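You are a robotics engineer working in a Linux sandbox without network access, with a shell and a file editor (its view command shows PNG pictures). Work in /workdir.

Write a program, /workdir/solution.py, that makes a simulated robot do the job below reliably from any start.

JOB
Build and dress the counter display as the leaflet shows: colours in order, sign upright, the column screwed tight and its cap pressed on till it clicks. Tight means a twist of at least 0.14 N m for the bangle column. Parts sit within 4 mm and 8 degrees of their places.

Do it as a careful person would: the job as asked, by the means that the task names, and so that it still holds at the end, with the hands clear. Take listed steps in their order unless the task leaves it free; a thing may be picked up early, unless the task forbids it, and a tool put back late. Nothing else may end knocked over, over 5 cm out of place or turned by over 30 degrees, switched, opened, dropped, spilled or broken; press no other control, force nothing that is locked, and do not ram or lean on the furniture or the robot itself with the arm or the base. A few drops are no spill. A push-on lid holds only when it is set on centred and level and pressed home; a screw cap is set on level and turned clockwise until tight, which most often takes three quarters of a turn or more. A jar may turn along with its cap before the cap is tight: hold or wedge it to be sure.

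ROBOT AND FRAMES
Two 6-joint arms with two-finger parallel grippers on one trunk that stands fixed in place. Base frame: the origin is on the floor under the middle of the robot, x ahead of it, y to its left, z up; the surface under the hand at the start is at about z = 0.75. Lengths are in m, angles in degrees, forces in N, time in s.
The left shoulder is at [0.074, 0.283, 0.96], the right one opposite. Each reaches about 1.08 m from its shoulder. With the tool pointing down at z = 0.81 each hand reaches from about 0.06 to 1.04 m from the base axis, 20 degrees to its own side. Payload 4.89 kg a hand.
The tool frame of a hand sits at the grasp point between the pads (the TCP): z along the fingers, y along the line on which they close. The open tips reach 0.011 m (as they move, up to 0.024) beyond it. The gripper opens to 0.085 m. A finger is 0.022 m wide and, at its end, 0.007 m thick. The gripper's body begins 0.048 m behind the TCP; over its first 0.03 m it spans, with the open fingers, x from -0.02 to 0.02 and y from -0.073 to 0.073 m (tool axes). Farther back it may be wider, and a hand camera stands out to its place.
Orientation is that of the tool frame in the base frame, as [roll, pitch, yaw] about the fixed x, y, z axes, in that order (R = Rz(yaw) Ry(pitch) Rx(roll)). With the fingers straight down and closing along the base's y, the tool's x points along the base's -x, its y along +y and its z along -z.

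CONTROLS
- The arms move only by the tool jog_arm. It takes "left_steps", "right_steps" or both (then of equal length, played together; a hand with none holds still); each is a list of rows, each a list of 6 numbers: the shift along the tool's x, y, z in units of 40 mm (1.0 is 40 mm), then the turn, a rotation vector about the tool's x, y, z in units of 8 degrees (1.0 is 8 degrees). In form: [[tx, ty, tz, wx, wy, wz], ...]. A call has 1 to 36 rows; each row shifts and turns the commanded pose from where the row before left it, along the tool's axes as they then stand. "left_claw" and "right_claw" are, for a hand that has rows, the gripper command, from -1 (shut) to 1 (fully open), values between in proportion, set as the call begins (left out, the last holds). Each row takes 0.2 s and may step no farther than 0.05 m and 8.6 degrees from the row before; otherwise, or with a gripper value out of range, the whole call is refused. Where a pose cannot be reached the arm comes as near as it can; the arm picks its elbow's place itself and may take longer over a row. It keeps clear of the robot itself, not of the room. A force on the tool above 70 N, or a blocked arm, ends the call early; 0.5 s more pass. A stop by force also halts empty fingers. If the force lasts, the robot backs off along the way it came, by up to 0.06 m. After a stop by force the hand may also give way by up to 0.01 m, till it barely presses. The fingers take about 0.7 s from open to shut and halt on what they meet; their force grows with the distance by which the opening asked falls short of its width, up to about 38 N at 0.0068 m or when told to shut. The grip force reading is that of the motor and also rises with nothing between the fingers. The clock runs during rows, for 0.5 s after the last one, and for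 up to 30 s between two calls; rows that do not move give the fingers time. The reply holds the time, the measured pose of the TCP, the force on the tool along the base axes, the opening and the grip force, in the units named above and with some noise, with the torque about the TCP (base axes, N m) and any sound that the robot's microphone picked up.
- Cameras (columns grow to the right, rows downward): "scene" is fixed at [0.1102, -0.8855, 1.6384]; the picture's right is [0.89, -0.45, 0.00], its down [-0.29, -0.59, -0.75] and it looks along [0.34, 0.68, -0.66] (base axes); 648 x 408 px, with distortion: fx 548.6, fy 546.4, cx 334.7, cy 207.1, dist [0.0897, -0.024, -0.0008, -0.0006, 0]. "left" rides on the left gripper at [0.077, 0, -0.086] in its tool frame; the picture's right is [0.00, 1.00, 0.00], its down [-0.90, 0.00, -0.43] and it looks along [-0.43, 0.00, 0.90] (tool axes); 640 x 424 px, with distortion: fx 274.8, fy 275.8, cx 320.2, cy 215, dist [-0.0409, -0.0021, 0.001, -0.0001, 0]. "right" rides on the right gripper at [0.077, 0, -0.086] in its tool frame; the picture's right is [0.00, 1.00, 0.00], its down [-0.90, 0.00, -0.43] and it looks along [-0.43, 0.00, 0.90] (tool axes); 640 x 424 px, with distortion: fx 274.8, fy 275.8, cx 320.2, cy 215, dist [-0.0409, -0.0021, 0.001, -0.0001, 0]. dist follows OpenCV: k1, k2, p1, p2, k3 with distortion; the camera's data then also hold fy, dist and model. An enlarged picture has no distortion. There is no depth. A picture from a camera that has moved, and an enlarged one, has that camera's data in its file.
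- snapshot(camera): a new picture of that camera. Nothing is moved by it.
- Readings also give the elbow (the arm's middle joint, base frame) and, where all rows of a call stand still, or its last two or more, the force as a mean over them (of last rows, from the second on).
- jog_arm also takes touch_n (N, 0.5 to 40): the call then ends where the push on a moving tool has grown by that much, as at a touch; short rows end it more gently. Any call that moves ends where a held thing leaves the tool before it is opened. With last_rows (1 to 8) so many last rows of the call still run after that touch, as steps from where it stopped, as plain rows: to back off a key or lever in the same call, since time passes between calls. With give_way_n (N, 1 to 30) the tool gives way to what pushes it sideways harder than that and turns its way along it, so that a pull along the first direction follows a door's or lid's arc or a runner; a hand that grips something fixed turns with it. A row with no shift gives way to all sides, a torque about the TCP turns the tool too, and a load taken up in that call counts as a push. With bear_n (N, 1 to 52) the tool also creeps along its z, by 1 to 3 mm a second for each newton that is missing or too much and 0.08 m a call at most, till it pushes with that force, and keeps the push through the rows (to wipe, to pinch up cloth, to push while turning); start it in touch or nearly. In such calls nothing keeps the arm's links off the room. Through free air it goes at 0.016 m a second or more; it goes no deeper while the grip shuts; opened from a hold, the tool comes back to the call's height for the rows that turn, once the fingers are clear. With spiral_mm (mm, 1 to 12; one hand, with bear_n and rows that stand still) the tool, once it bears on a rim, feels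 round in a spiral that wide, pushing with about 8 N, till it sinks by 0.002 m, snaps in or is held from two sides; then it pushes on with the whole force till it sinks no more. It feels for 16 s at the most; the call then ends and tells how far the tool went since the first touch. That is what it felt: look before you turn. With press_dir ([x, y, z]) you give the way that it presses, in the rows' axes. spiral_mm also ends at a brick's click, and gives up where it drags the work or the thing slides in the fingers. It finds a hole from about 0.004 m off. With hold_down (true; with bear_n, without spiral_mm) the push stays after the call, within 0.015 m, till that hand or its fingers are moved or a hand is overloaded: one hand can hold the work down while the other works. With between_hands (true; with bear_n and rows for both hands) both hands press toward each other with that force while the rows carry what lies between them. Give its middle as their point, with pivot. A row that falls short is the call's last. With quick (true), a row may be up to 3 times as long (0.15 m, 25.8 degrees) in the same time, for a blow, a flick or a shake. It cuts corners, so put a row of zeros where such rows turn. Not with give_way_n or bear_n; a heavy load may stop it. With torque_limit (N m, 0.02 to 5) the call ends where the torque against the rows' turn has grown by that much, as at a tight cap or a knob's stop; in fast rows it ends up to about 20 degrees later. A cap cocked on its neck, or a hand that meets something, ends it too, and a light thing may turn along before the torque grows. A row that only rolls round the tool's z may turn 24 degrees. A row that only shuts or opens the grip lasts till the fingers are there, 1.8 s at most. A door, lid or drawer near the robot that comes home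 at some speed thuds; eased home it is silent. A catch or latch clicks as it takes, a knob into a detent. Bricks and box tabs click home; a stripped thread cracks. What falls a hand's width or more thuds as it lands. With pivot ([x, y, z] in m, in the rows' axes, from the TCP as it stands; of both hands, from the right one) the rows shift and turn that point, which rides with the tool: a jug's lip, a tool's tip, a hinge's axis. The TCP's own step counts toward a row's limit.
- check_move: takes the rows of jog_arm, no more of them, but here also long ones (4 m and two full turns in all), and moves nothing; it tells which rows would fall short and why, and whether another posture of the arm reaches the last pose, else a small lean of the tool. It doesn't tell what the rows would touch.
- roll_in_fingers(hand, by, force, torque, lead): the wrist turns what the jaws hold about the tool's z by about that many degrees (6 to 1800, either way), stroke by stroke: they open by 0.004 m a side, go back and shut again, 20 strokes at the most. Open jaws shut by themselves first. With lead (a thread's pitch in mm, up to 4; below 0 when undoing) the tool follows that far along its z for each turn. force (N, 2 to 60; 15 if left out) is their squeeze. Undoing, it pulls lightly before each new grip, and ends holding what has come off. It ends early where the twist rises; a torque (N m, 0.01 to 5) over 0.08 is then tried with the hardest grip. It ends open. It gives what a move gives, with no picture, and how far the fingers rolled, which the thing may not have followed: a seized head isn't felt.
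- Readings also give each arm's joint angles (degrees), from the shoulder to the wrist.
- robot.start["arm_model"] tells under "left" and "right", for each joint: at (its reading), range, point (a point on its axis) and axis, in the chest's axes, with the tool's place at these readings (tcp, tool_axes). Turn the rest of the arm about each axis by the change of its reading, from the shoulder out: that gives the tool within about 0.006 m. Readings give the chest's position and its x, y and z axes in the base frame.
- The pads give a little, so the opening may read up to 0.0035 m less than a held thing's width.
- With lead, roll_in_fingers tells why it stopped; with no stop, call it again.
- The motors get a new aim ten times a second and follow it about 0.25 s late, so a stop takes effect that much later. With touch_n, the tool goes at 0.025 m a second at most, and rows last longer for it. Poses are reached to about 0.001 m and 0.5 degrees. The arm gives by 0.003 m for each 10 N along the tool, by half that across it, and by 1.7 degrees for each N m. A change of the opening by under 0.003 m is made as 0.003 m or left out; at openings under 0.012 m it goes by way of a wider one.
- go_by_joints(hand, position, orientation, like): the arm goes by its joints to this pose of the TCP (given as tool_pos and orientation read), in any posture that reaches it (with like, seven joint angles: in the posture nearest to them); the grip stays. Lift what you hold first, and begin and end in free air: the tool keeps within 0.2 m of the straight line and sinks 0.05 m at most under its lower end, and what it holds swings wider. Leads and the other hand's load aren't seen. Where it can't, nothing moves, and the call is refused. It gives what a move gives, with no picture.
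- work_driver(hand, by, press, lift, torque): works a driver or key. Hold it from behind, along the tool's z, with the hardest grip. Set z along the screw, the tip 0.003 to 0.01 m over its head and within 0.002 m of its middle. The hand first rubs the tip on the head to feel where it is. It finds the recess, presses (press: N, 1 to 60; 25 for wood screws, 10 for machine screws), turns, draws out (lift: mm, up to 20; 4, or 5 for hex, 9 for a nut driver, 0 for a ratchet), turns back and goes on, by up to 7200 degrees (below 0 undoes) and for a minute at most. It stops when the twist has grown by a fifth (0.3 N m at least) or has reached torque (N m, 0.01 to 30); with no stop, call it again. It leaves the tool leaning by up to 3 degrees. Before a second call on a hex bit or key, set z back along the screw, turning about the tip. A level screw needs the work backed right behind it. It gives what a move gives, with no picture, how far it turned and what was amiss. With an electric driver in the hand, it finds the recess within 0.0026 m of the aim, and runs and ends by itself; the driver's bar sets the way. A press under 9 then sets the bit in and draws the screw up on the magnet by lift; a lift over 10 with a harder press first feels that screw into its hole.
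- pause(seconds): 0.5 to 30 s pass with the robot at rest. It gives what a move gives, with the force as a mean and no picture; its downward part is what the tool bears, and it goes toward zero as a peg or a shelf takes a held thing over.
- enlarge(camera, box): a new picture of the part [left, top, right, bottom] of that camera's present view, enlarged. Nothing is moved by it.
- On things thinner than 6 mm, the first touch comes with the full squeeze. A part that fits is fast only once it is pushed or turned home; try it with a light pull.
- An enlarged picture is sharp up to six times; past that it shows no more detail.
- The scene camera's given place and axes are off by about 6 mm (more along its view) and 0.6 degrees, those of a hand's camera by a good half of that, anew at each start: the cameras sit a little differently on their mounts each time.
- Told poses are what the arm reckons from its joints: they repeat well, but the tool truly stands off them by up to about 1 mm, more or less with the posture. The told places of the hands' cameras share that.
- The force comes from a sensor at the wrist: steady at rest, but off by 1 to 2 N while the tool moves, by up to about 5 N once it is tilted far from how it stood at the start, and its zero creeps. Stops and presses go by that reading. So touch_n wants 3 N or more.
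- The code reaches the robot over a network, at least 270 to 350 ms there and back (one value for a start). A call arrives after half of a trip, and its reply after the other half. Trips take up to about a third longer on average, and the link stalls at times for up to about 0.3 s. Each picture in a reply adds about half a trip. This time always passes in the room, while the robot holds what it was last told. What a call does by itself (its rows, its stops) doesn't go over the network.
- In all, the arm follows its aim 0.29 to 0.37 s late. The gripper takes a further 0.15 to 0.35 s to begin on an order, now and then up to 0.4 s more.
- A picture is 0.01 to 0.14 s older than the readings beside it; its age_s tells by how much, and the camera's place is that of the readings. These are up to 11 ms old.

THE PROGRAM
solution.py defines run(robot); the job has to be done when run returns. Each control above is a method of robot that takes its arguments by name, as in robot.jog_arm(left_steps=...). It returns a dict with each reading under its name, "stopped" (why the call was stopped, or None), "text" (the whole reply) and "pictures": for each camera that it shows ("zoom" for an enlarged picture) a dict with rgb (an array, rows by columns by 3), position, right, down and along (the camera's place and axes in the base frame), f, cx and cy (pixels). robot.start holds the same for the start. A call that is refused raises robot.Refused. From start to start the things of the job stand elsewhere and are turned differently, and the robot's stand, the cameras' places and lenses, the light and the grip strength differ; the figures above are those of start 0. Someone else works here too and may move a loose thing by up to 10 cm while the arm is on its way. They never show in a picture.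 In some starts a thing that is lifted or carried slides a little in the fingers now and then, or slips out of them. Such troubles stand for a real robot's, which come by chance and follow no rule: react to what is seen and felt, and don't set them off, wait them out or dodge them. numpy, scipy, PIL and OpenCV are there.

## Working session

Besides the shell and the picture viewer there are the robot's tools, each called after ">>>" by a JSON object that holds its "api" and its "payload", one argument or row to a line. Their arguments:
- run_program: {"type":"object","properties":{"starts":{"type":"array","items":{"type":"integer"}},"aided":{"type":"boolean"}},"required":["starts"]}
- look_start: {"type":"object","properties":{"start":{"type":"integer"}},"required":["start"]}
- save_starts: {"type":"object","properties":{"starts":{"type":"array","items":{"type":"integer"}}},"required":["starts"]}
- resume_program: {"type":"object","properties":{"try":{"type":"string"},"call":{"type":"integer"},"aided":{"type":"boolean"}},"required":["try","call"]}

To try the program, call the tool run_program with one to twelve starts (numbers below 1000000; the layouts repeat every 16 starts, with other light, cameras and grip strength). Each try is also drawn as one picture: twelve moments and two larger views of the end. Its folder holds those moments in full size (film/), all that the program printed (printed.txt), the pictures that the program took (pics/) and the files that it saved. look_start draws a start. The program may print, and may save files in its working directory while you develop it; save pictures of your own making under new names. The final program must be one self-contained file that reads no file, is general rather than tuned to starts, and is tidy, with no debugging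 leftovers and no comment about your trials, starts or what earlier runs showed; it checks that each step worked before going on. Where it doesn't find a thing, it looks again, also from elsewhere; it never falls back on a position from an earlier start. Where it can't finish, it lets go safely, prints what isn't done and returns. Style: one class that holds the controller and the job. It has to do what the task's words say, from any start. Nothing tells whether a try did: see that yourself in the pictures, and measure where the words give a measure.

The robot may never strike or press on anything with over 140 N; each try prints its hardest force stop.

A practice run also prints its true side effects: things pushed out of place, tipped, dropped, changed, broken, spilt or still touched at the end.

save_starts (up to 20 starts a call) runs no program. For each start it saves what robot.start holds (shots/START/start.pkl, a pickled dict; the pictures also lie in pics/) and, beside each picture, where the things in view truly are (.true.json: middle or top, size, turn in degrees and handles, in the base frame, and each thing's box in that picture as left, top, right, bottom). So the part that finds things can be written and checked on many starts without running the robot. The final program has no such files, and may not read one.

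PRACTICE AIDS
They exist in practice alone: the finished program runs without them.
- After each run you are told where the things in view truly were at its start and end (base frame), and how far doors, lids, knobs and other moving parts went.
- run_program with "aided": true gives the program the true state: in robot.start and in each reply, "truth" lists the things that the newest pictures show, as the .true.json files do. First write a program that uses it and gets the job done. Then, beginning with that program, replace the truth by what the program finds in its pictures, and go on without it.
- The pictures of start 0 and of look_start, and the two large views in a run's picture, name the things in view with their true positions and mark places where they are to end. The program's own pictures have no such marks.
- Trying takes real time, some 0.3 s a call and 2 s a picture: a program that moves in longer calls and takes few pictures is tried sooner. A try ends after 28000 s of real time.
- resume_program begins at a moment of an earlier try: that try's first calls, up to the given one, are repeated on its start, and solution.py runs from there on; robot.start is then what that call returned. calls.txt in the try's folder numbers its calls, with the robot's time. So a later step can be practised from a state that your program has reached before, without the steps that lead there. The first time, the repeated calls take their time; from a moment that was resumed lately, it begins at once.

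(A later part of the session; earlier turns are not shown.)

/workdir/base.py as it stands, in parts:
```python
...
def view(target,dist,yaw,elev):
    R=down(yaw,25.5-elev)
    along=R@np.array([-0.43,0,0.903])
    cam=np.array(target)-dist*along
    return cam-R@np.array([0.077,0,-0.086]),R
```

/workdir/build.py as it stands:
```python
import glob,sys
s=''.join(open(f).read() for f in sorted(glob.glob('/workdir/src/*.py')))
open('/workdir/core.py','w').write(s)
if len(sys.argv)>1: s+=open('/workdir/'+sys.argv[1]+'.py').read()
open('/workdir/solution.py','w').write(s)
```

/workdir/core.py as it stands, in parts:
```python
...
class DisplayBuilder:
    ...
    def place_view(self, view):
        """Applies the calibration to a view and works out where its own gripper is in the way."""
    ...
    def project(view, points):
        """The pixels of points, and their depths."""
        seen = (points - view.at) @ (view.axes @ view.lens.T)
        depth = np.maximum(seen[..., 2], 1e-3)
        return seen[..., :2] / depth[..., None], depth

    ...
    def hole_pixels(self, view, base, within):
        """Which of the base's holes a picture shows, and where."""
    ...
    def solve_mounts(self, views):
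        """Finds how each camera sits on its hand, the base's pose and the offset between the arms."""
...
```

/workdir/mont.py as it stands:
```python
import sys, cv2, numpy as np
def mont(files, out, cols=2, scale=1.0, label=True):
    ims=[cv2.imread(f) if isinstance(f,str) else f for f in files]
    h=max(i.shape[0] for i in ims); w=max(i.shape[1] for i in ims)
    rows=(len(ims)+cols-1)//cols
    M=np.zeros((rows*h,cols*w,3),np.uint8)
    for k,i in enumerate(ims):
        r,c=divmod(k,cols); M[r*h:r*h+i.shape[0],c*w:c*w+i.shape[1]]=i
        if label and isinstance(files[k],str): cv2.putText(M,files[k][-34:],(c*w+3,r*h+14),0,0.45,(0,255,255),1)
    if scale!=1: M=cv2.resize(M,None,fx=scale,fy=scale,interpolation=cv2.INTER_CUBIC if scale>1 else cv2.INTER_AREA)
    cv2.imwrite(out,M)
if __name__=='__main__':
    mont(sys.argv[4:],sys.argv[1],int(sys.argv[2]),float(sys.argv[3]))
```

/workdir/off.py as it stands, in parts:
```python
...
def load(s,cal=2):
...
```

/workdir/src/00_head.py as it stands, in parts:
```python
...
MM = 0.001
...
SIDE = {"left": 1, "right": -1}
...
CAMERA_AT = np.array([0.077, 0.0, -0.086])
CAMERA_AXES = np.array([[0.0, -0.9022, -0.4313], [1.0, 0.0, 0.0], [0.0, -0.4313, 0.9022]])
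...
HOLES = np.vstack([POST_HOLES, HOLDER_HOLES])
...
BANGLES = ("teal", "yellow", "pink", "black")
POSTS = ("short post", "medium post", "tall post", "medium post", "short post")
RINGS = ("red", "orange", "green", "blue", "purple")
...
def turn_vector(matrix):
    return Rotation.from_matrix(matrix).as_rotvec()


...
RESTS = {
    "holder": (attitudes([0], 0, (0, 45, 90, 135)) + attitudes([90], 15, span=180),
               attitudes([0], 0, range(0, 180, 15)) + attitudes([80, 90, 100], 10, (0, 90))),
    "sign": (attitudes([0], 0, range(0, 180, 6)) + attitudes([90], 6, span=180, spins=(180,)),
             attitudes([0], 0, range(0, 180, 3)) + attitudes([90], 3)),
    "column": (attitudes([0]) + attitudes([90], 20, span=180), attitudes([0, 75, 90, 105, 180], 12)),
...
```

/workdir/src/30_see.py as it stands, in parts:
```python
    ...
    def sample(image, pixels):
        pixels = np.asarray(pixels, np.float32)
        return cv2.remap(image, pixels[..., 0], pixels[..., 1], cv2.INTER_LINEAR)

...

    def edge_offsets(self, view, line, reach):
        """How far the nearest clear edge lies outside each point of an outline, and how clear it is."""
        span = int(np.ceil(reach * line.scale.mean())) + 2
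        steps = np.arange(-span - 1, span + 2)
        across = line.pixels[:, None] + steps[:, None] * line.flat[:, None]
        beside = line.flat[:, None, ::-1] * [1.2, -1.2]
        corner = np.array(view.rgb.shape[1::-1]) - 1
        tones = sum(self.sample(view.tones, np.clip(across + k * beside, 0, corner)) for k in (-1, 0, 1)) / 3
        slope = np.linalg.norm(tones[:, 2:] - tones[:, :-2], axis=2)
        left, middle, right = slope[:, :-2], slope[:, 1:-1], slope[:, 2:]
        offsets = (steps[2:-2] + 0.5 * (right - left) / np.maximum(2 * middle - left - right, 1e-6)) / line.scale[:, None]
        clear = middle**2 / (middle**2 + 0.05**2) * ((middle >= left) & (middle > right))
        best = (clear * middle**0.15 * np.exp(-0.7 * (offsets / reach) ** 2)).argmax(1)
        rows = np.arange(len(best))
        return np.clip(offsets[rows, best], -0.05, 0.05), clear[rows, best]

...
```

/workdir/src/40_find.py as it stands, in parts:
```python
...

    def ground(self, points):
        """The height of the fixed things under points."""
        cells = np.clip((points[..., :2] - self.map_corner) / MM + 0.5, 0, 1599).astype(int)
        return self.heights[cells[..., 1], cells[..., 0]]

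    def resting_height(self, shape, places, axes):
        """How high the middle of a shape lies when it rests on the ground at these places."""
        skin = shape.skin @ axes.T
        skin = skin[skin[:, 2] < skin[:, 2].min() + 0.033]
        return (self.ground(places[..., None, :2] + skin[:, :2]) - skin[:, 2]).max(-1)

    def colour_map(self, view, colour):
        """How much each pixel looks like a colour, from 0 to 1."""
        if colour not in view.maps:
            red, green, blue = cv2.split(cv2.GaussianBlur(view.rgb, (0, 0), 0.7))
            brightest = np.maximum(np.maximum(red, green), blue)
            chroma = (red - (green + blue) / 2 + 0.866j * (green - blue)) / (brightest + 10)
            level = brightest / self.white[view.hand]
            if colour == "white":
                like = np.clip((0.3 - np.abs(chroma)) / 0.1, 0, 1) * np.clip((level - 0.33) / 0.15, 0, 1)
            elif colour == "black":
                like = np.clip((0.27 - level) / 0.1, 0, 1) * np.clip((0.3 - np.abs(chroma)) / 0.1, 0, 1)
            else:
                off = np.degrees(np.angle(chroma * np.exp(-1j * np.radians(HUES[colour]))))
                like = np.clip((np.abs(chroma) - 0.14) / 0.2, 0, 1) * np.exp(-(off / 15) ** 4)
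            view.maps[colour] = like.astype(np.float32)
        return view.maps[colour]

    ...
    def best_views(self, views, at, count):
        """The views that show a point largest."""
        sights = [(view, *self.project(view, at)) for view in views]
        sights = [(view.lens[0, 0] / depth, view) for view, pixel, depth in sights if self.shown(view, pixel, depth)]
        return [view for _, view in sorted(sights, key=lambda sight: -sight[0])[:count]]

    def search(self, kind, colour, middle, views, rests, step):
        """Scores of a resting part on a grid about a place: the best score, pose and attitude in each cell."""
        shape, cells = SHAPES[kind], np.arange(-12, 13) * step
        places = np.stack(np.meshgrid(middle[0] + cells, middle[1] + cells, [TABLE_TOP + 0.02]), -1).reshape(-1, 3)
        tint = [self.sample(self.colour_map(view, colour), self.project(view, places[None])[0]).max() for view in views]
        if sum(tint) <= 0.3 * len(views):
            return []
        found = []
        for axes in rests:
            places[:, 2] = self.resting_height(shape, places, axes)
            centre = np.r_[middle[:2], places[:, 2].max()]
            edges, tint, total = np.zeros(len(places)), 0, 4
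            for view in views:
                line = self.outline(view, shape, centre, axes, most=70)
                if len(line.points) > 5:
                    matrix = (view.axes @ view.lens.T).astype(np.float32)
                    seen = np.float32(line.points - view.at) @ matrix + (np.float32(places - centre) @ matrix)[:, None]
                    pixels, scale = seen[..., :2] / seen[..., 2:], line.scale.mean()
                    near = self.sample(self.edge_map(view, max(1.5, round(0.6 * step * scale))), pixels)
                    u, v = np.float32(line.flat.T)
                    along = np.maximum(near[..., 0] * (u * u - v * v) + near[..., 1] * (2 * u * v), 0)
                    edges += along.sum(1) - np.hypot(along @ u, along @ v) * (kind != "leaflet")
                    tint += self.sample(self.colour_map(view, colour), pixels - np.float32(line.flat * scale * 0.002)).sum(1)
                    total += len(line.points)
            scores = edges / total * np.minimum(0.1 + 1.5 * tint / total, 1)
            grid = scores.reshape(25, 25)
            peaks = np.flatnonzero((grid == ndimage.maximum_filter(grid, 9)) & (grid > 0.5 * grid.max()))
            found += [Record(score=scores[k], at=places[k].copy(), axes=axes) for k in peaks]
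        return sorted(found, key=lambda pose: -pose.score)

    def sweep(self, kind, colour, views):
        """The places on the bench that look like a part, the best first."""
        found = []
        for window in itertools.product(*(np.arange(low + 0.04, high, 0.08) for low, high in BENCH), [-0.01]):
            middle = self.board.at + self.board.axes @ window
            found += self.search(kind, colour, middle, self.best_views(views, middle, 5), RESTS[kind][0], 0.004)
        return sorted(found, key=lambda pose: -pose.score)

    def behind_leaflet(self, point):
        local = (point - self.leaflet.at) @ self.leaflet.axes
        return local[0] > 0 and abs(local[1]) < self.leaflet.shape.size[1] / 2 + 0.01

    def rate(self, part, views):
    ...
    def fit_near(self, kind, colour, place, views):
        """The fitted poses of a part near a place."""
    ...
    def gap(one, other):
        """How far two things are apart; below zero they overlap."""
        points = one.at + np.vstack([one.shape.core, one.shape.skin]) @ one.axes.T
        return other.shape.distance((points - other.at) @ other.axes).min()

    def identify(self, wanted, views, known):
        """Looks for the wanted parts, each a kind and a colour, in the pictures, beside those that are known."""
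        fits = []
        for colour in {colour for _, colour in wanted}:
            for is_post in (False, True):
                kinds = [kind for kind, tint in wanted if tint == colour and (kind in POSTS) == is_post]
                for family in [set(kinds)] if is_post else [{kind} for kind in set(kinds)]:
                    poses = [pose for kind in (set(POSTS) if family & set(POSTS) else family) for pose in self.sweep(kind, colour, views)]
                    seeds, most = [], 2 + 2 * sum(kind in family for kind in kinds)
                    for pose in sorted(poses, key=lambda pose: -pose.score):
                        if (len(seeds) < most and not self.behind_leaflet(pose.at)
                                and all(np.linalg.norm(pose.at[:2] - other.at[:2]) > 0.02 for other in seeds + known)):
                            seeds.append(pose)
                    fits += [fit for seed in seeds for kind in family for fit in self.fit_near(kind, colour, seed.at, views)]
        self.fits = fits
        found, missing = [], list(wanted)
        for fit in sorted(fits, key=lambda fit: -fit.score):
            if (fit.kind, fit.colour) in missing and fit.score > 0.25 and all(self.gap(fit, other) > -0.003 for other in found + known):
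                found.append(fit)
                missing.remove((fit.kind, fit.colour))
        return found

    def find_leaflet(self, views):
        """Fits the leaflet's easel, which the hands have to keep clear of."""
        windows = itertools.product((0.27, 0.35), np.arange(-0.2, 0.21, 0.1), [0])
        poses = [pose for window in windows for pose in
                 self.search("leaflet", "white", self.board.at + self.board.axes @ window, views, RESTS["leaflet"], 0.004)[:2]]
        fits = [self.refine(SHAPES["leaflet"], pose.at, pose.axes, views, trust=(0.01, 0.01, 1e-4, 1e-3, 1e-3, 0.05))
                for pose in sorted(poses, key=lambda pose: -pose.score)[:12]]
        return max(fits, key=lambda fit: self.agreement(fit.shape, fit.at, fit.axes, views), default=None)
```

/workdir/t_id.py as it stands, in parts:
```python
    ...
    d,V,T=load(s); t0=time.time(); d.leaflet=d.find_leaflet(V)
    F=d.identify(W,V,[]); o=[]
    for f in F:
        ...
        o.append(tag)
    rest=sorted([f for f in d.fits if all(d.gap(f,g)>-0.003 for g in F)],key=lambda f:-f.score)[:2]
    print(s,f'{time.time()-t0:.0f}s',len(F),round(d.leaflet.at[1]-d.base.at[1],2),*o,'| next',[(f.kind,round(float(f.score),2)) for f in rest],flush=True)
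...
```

```bash
cd /workdir && python3 - <<'E'
s=open('src/40_find.py').read()
a=s.index('    def ground'); b=s.index('    def colour_map')
s=s[:a]+'''    def ground(self, points):
        """The height of the fixed things under points."""
        cells = np.float32((points[..., :2] - self.map_corner) / MM).reshape(-1, points.shape[-2] if points.ndim > 1 else 1, 2)
        heights = cv2.remap(self.heights, cells, None, cv2.INTER_NEAREST, borderMode=cv2.BORDER_REPLICATE)
        return heights.reshape(points.shape[:-1])

    def resting_height(self, shape, places, axes):
        """How high the middle of a shape lies when it rests on the ground at these places."""
        skin = shape.skin @ axes.T
        skin = skin[skin[:, 2] < skin[:, 2].min() + 0.025]
        return (self.ground(places[..., None, :2] + skin[:, :2]) - skin[:, 2]).max(-1)

'''+s[b:]
s=s.replace("np.arange(-12, 13) * step","np.arange(-10, 11) * step").replace("scores.reshape(25, 25)","scores.reshape(len(cells), -1)").replace("most=70","most=60")
s=s.replace('''            found += self.search(kind, colour, middle, self.best_views(views, middle, 5), RESTS[kind][0], 0.004)
''','''            if not self.behind_leaflet(middle, 0.04):
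                found += self.search(kind, colour, middle, self.best_views(views, middle, 5), RESTS[kind][0], 0.004)
''')
s=s.replace('''    def behind_leaflet(self, point):
        local = (point - self.leaflet.at) @ self.leaflet.axes
        return local[0] > 0 and abs(local[1]) < self.leaflet.shape.size[1] / 2 + 0.01
''','''    def behind_leaflet(self, point, margin):
        local = (point - self.leaflet.at) @ self.leaflet.axes
        return local[0] > margin and abs(local[1]) < self.leaflet.shape.size[1] / 2 - margin
''')
a=s.index('    def identify'); b=s.index('    def find_leaflet')
s=s[:a]+'''    def identify(self, wanted, views, known):
        """Looks for parts of one family, given by their kinds and colour, beside the things that are known."""
        kinds, colour = wanted
        swept = set(POSTS) if kinds[0] in POSTS else set(kinds)
        seeds = []
        for pose in sorted((pose for kind in swept for pose in self.sweep(kind, colour, views)), key=lambda pose: -pose.score):
            if len(seeds) < 1 + 2 * len(kinds) and not self.behind_leaflet(pose.at, -0.01) and all(
                    np.linalg.norm((pose.at - other.at)[:2]) > 0.02 for other in seeds + known):
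                seeds.append(pose)
        fits = [fit for seed in seeds for kind in set(kinds) for fit in self.fit_near(kind, colour, seed.at, views)]
        self.fits += fits
        found, missing = [], list(kinds)
        for fit in sorted(fits, key=lambda fit: -fit.score):
            if fit.kind in missing and fit.score > 0.25 and all(self.gap(fit, other) > -0.0015 for other in found + known):
                found.append(fit)
                missing.remove(fit.kind)
        return found

'''+s[b:]
open('src/40_find.py','w').write(s)
s=open('src/30_see.py').read()
a=s.index('    def edge_offsets'); b=s.index('        left, middle, right = slope')
s=s[:a]+'''    def edge_offsets(self, view, line, reach):
        """How far the nearest clear edge lies outside each point of an outline, and how clear it is."""
        span = int(np.ceil(reach * line.scale.mean())) + 2
        steps = np.arange(-span - 1, span + 2)
        across = line.pixels[:, None] + steps[:, None] * line.flat[:, None]
        beside = line.flat[:, None, ::-1] * [1.3, -1.3]
        corner = np.array(view.rgb.shape[1::-1]) - 1
        before, tones, after = (self.sample(view.tones, np.clip(across + k * beside, 0, corner)) for k in (-1, 0, 1))
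        tones = (before + tones + after) / 3
        slope = np.linalg.norm(tones[:, 2:] - tones[:, :-2], axis=2)
        askew = np.linalg.norm(after - before, axis=2)[:, 2:-2]
'''+s[b:]
s=s.replace("clear = middle**2 / (middle**2 + 0.05**2) *","clear = middle**2 / (middle**2 + 3 * askew**2 + 0.03**2) *")
open('src/30_see.py','w').write(s)
s=open('t_id.py').read()
s=s.replace("    F=d.identify(W,V,[]); o=[]","""    F=[]; o=[]; d.fits=[]
    for w in [(['bangle'],c) for c in BANGLES]+[(['ring'],c) for c in RINGS]+[(['cap'],'gold'),(['sign'],'wine'),(['holder']*2,'gold'),(['column'],'white'),(POSTS,'white')]: F+=d.identify(w,V,F)""").replace(">-0.003 for g",">-0.0015 for g")
open('t_id.py','w').write(s)
E
python3 build.py; export OMP_NUM_THREADS=1 OPENBLAS_NUM_THREADS=1; (python3 t_id.py 0 1 2 3 4 5 6 7 > v/o1 & python3 t_id.py 8 9 10 11 12 13 14 15 > v/o2; wait); cat v/o1 v/o2
```

```text
0 64s 19 -0.0 tea.80 yel.79 pin.80 bla.57 red.57 ora.77 gre.56 blu.66 pur.42(!1.1mm,8) cap.73 sig.71 hol.54 hol.48 col.79 tP.80 sP.69 mP.62 mP.59 sP.55 | next [('sign', 0.71), ('column', 0.48)]
1 69s 19 -0.04 tea.77 yel.72 pin.75 bla.52 red.69 ora.62 gre.59(!0.8mm,11) blu.76 pur.72 cap.73 sig.66 hol.53 hol.48 col.71 sP.67 tP.66 mP.58 sP.53 mP.49 | next [('sign', 0.66), ('column', 0.46)]
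2 78s 19 -0.08 tea.81 yel.73 pin.77 bla.54 red.52(!1.3mm,11) ora.76 gre.57 blu.48 pur.72 cap.72 sig.61 hol.55 hol.50 col.65 tP.79 sP.68 sP.61 mP.60 mP.45(!306.2mm,65) | next [('sign', 0.61), ('sign', 0.37)]
3 78s 19 -0.06 tea.64 yel.77 pin.83 bla.59 red.50 ora.59 gre.60 blu.62(!1.5mm,9) pur.67 cap.74 sig.70 hol.52 hol.48 col.66 sP.70 sP.57 mP.55 tP.48 mP.47 | next [('sign', 0.7), ('column', 0.48)]
4 72s 19 -0.02 tea.63 yel.76 pin.78 bla.49 red.50 ora.79 gre.49(!1.1mm,8) blu.76 pur.71 cap.67 sig.60 hol.52 hol.49 col.67 mP.65 tP.63 sP.56 sP.52 mP.39(!360.5mm,9) | next [('sign', 0.6), ('column', 0.46)]
5 70s 19 0.1 tea.68 yel.71 pin.73 bla.50 red.43(!0.6mm,11) ora.59 gre.44 blu.61 pur.73 cap.70 sig.64 hol.57 hol.52 col.61 tP.76 sP.67 mP.63 mP.55 sP.40 | next [('sign', 0.64), ('tall post', 0.48)]
6 68s 19 0.1 tea.70 yel.78 pin.64 bla.40 red.72 ora.71 gre.72 blu.68(!1.2mm,10) pur.49 cap.69 sig.69 hol.55 hol.48 col.76 mP.72 sP.69 tP.58 mP.54 sP.53 | next [('sign', 0.69), ('medium post', 0.45)]
7 72s 19 -0.04 tea.77 yel.77 pin.81 bla.56 red.70 ora.72 gre.57 blu.45 pur.52(!1.5mm,9) cap.64 sig.61 hol.53 hol.46 col.71 tP.68 sP.67 mP.64 sP.60 mP.50 | next [('sign', 0.61), ('tall post', 0.46)]
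8 66s 19 -0.01 tea.78 yel.80 pin.71 bla.56 red.76 ora.63 gre.65 blu.67 pur.76 cap.69 sig.71 hol.56 hol.51 col.73 tP.75 sP.67 sP.59 mP.42(!346.4mm,11) mP.31(!118.4mm,32) | next [('sign', 0.71), ('sign', 0.41)]
9 70s 19 -0.01 tea.74 yel.59 pin.85 bla.56 red.56 ora.77 gre.56 blu.74 pur.47(!2.8mm,5) cap.67 sig.68 hol.53 hol.51 col.82 tP.79 sP.67 mP.65 sP.56 mP.55 | next [('sign', 0.68), ('tall post', 0.44)]
10 79s 19 0.04 tea.65 yel.79 pin.80 bla.57 red.75 ora.65 gre.73 blu.79 pur.47 cap.71 sig.65 hol.54 hol.49 col.76 tP.75 mP.73 sP.61 mP.55 sP.51 | next [('sign', 0.65), ('column', 0.49)]
11 73s 19 0.0 tea.66 yel.70 pin.75 bla.52 red.71 ora.56 gre.73 blu.52 pur.72 cap.67 sig.61 hol.54 hol.46 col.65 tP.76 sP.65 mP.55 mP.53 sP.37(!361.2mm,73) | next [('sign', 0.61), ('sign', 0.32)]
12 65s 19 -0.0 tea.64 yel.80 pin.79 bla.58 red.78 ora.72 gre.70 blu.54 pur.77 cap.76 sig.61 hol.51 hol.49 col.49 tP.78 mP.67 sP.56 mP.52 sP.46 | next [('sign', 0.61), ('tall post', 0.46)]
13 66s 19 0.01 tea.57 yel.80 pin.82 bla.55 red.61 ora.51 gre.72 blu.73 pur.70 cap.78 sig.57 hol.55 hol.51 col.69 sP.66 mP.65 tP.53 mP.48 sP.34(!342.7mm,71) | next [('sign', 0.57), ('column', 0.47)]
14 65s 19 -0.0 tea.68 yel.73 pin.81 bla.57 red.67 ora.57 gre.73 blu.74 pur.35(!0.9mm,10) cap.77 sig.70 hol.53 hol.46 col.72 mP.69 mP.68 sP.67 tP.54 sP.46 | next [('sign', 0.7), ('column', 0.45)]
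15 65s 19 -0.02 tea.80 yel.72 pin.74 bla.43(!2.5mm,6) red.76 ora.56 gre.45(!1.9mm,12) blu.80 pur.42 cap.67 sig.60 hol.57 hol.47 col.67 tP.73 sP.59 mP.58 sP.55 mP.41(!347.5mm,63) | next [('sign', 0.6), ('column', 0.46)]
```

```bash
cd /workdir && cat > t_cal2.py <<'E'
from off import *
for s in range(0,16,2):
    o=[]
    for mode in (0,1):
        d,V,T=load(s,0); dr=[]
        for v in V:
            h=v.hand; R=Rotation.from_euler('xyz',v.last[h+'_orientation'],degrees=True).as_matrix(); p=np.array(v.last[h+'_tool_pos'])
            dr.append((h,v.told_at-(p+R@CAMERA_AT),R.T@(v.told_at-p),turn_vector(R.T@v.told_axes@CAMERA_AXES.T)))
        for h in SIDE:
            m=np.mean([x[2] for x in dr if x[0]==h],0); w=np.mean([x[3] for x in dr if x[0]==h],0)
            if mode==0: o.append(f"{h} {(m*1e3).round(1)} sd {(np.std([x[2] for x in dr if x[0]==h],0)*1e3).round(1)} w {np.degrees(w).round(2)}")
            for v in V:
                if mode and v.hand==h:
                    R=Rotation.from_euler('xyz',v.last[h+'_orientation'],degrees=True).as_matrix(); p=np.array(v.last[h+'_tool_pos'])
                    v.told_at=p+R@CAMERA_AT; v.told_axes=R@CAMERA_AXES; d.place_view(v)
        d.base=next(b for b in map(d.match_base,V) if b); d.solve_mounts(V); res=[]
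        for v in V:
            ok,px=d.hole_pixels(v,d.base,0.004); res+=list((d.project(v,d.base.at+HOLES@d.base.axes.T)[0]-px)[ok].ravel())
        o.append(f'rms {np.std(res):.3f} {((d.base.at-d.B0)*1e3).round(1)} off {(d.offset["left"]*2e3).round(1)}')
    print(s,*o,sep=' | ')
E
python3 t_cal2.py
```

```text
0 | left [ 76.9   0.2 -85.8] sd [0.2 0.2 0.1] w [-0.02  0.   -0.  ] | right [ 77.2   0.3 -86.2] sd [0.5 0.4 0.1] w [-0.01  0.01 -0.03] | rms 0.165 [-0.3  0.6 -0.2] off [0.5 0.3 1.6] | rms 0.169 [-0.5  0.1 -0.2] off [ 1.  -0.1  1.3]
2 | left [ 76.8   0.  -85.8] sd [0.2 0.1 0.2] w [ 0.03  0.08 -0.06] | right [ 77.3  -0.  -86.2] sd [0.5 0.5 0.1] w [ 0.02  0.06 -0.09] | rms 0.123 [-0.5 -0.3 -0.6] off [-1.1 -0.1 -0. ] | rms 0.129 [ 0.   0.  -0.3] off [-0.3 -0.3 -0.3]
4 | left [ 76.9  -0.  -85.8] sd [0.2 0.2 0.1] w [ 0.    0.05 -0.15] | right [ 77.4  -0.1 -86. ] sd [0.4 0.6 0.2] w [ 0.    0.04 -0.14] | rms 0.141 [-0.3  0.   0.1] off [-1.2 -0.5 -0.6] | rms 0.139 [0.2 0.2 0.5] off [-0.6 -0.3 -0.5]
6 | left [ 76.7  -0.3 -85.6] sd [0.2 0.2 0.1] w [-0.01  0.08 -0.09] | right [ 76.9  -0.8 -86.2] sd [0.6 0.8 0.2] w [-0.01  0.08 -0.1 ] | rms 0.161 [-0.3 -0.3 -0.9] off [-0.8 -0.7  0.2] | rms 0.139 [-0.1  0.4 -0.4] off [-0.9  0.3  0.4]
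8 | left [ 76.8  -0.1 -85.7] sd [0.3 0.2 0.1] w [-0.04  0.03 -0.12] | right [ 76.8  -0.5 -86.2] sd [0.5 0.4 0.1] w [-0.02  0.01 -0.12] | rms 0.125 [ 0.2 -0.1 -0.1] off [-0.1 -0.7  1.1] | rms 0.165 [-0.2  0.1 -0.5] off [-0.  -0.   0.2]
10 | left [ 76.9   0.  -85.6] sd [0.2 0.2 0.2] w [ 0.03  0.1  -0.  ] | right [ 77.4   0.5 -86.2] sd [0.8 0.6 0.2] w [0.03 0.1  0.02] | rms 0.135 [-1.1  0.1 -0.5] off [-1.   0.8  0.8] | rms 0.157 [-0.3 -0.   0.3] off [-0.   0.4  0.4]
12 | left [ 77.5  -0.  -85.3] sd [0.2 0.2 0.2] w [ 0.07  0.05 -0.03] | right [ 76.2   0.2 -86.3] sd [0.5 0.6 0.2] w [ 0.08  0.07 -0.03] | rms 0.142 [ 0.1  0.  -0.6] off [0.1 0.4 0.2] | rms 0.180 [-0.5  0.3 -0.5] off [-0.6  0.2  0.7]
14 | left [ 76.8   0.1 -85.6] sd [0.2 0.2 0.2] w [-0.03  0.02 -0.05] | right [ 76.8   0.8 -86.2] sd [0.6 0.8 0.2] w [-0.    0.02 -0.06] | rms 0.144 [ 0.   1.  -0.2] off [-1.3  1.   2.1] | rms 0.157 [-0.3  0.1 -0. ] off [-1.3  0.1  0.8]
```

```bash
cd /workdir && python3 - <<'E'
import pickle,numpy as np
L=pickle.load(open('runs/006_start0/log.pkl','rb'))
for k in (5,6,41,42):
    p=list(L[k][2]['pictures'].values())[0]; print({a:b for a,b in p.items() if a!='rgb'})
print(L[6][2]['text'][:600]); print(L[5][3]['text'][:1200])
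E
cat runs/006_start0/solution.py | grep -n "shot\|box" | head -20
```

```text
{'position': array([ 0.538 , -0.0686,  0.9226]), 'right': array([-0.0031,  1.    , -0.0032]), 'down': array([0.7084, 0.0044, 0.7058]), 'along': array([ 7.058e-01, -1.000e-04, -7.084e-01]), 'f': 274.8, 'cx': 320.2, 'cy': 215.0, 'fy': 275.8, 'dist': array([-0.0409, -0.0021,  0.001 , -0.0001,  0.    ]), 'model': 'radial', 'age_s': 0.069}
{'position': array([ 0.538 , -0.0686,  0.9226]), 'right': array([-0.0031,  1.    , -0.0032]), 'down': array([0.7084, 0.0044, 0.7058]), 'along': array([ 7.058e-01, -1.000e-04, -7.084e-01]), 'f': 1092.7, 'cx': 320.6, 'cy': 219.4, 'age_s': 0.085}
{'position': array([0.5003, 0.2445, 1.11  ]), 'right': array([ 1.    , -0.0053,  0.002 ]), 'down': array([-0.003 , -0.175 ,  0.9846]), 'along': array([-0.0049, -0.9845, -0.175 ]), 'f': 274.8, 'cx': 320.2, 'cy': 215.0, 'fy': 275.8, 'dist': array([-0.0409, -0.0021,  0.001 , -0.0001,  0.    ]), 'model': 'radial', 'age_s': 0.068}
{'position': array([0.5004, 0.2445, 1.11  ]), 'right': array([ 1.    , -0.0053,  0.002 ]), 'down': array([-0.003 , -0.175 ,  0.9846]), 'along': array([-0.0049, -0.9845, -0.175 ]), 'f': 537.0, 'cx': 320.3, 'cy': 217.7, 'age_s': 0.097}
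3.98 times; it has an f, cx and cy of its own
time_s: 35.7
left_tool_pos: [0.3497, 0.4199, 1.0997]
left_orientation: [-179.9, -0.1, 180.0]
left_force: [0.0, 0.6, -0.1]
left_mean force: [-0.2, 0.63, 0.03]
left_moment: [-0.07, 0.01, 0.01]
left_opening: 0.0851
left_gripper_force: 0.1
left_joint angles: [-27.6, -33.4, 0.0, 119.4, 86.0, 90.0, -27.6]
left_elbow: [-0.1441, 0.3059, 1.3151]
right_tool_pos: [0.6396, -0.0691, 0.8666]
right_orientation: [-179.8, 19.3, -179.8]
right_force: [-0.3, 0.1, -0.2]
right_mean force: [-0.33, 0.13, -0.21]
right_moment: [-0.04, 0.0, 0.01]
right_opening: 0.0851
right_gripper_force: 0.0
right_joint angles: [22.5, 29.8, 0.0, 102.6, 150.3, 97.4, 21.1]
right_elbow: [0.2531, -0.3331, 1.329]
chest position: [0.0, 0.0002, 0.96]
chest axes: [[1.0, 0.0, 0.0], [0.0, 1.0, 0.0], [0.0, 0.0, 1.0]]
59:    def shot(s,h,tag,boxes=()):
61:        s.log.append((tag,h,s.r.snapshot(camera=h),dict(s.last)))
62:        for bx in boxes: s.log.append((tag+'z',h,s.r.enlarge(camera=h,box=bx),dict(s.last)))
74:            e=b.err; b.shot(h,tag,z); p1,R1=b.pose(h); print(tag,*e,((p1-p)*1000).round(1),np.degrees(rotvec(R1@R.T)).round(1))
89:    b.go('right',[0.5,-0.1,1.0],down(0)); b.shot('left','grip',[[160,106,480,318]])
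90:    b.go('right',[0.5,-0.1,1.0],down(-90),claw=-0.4); b.shot('left','grip',[[160,106,480,318]]); b.shot('right','self')
```

```bash
cd /workdir && python3 - <<'E'
from off import *
ims=[]
for s in (1,5,14):
    d,V,T=load(s)
    gx,gy=np.meshgrid(np.arange(0.65,-0.35,-0.002),np.arange(0.8,0.2,-0.002),indexing='ij')
    P=np.dstack([gx+d.base.at[0],gy+d.base.at[1],gx*0+0.75])
    for v in [v for v in V if v.hand=='left' and v.tag=='sur' and v.at[1]-d.base.at[1]>0.25]:
        u,dep=d.project(v,P); i=np.ascontiguousarray(np.clip(d.sample(v.rgb,u)[...,::-1]*1.3,0,255)).astype(np.uint8)
        for y in (0.5,0.55,0.6,0.65,0.7): cv2.line(i,(int((0.8-y)/0.002),440),(int((0.8-y)/0.002),500),(0,255,255),1); cv2.putText(i,str(int(y*100)),(int((0.8-y)/0.002)-8,435),0,0.35,(0,255,255),1)
        ims.append(i)
    print(d.base.at)
mont(ims,'v/a.png',6)
E
```

```text
[ 0.4952 -0.0508  0.7818]
[0.4945 0.0004 0.7813]
[ 0.545  -0.049   0.7819]
```

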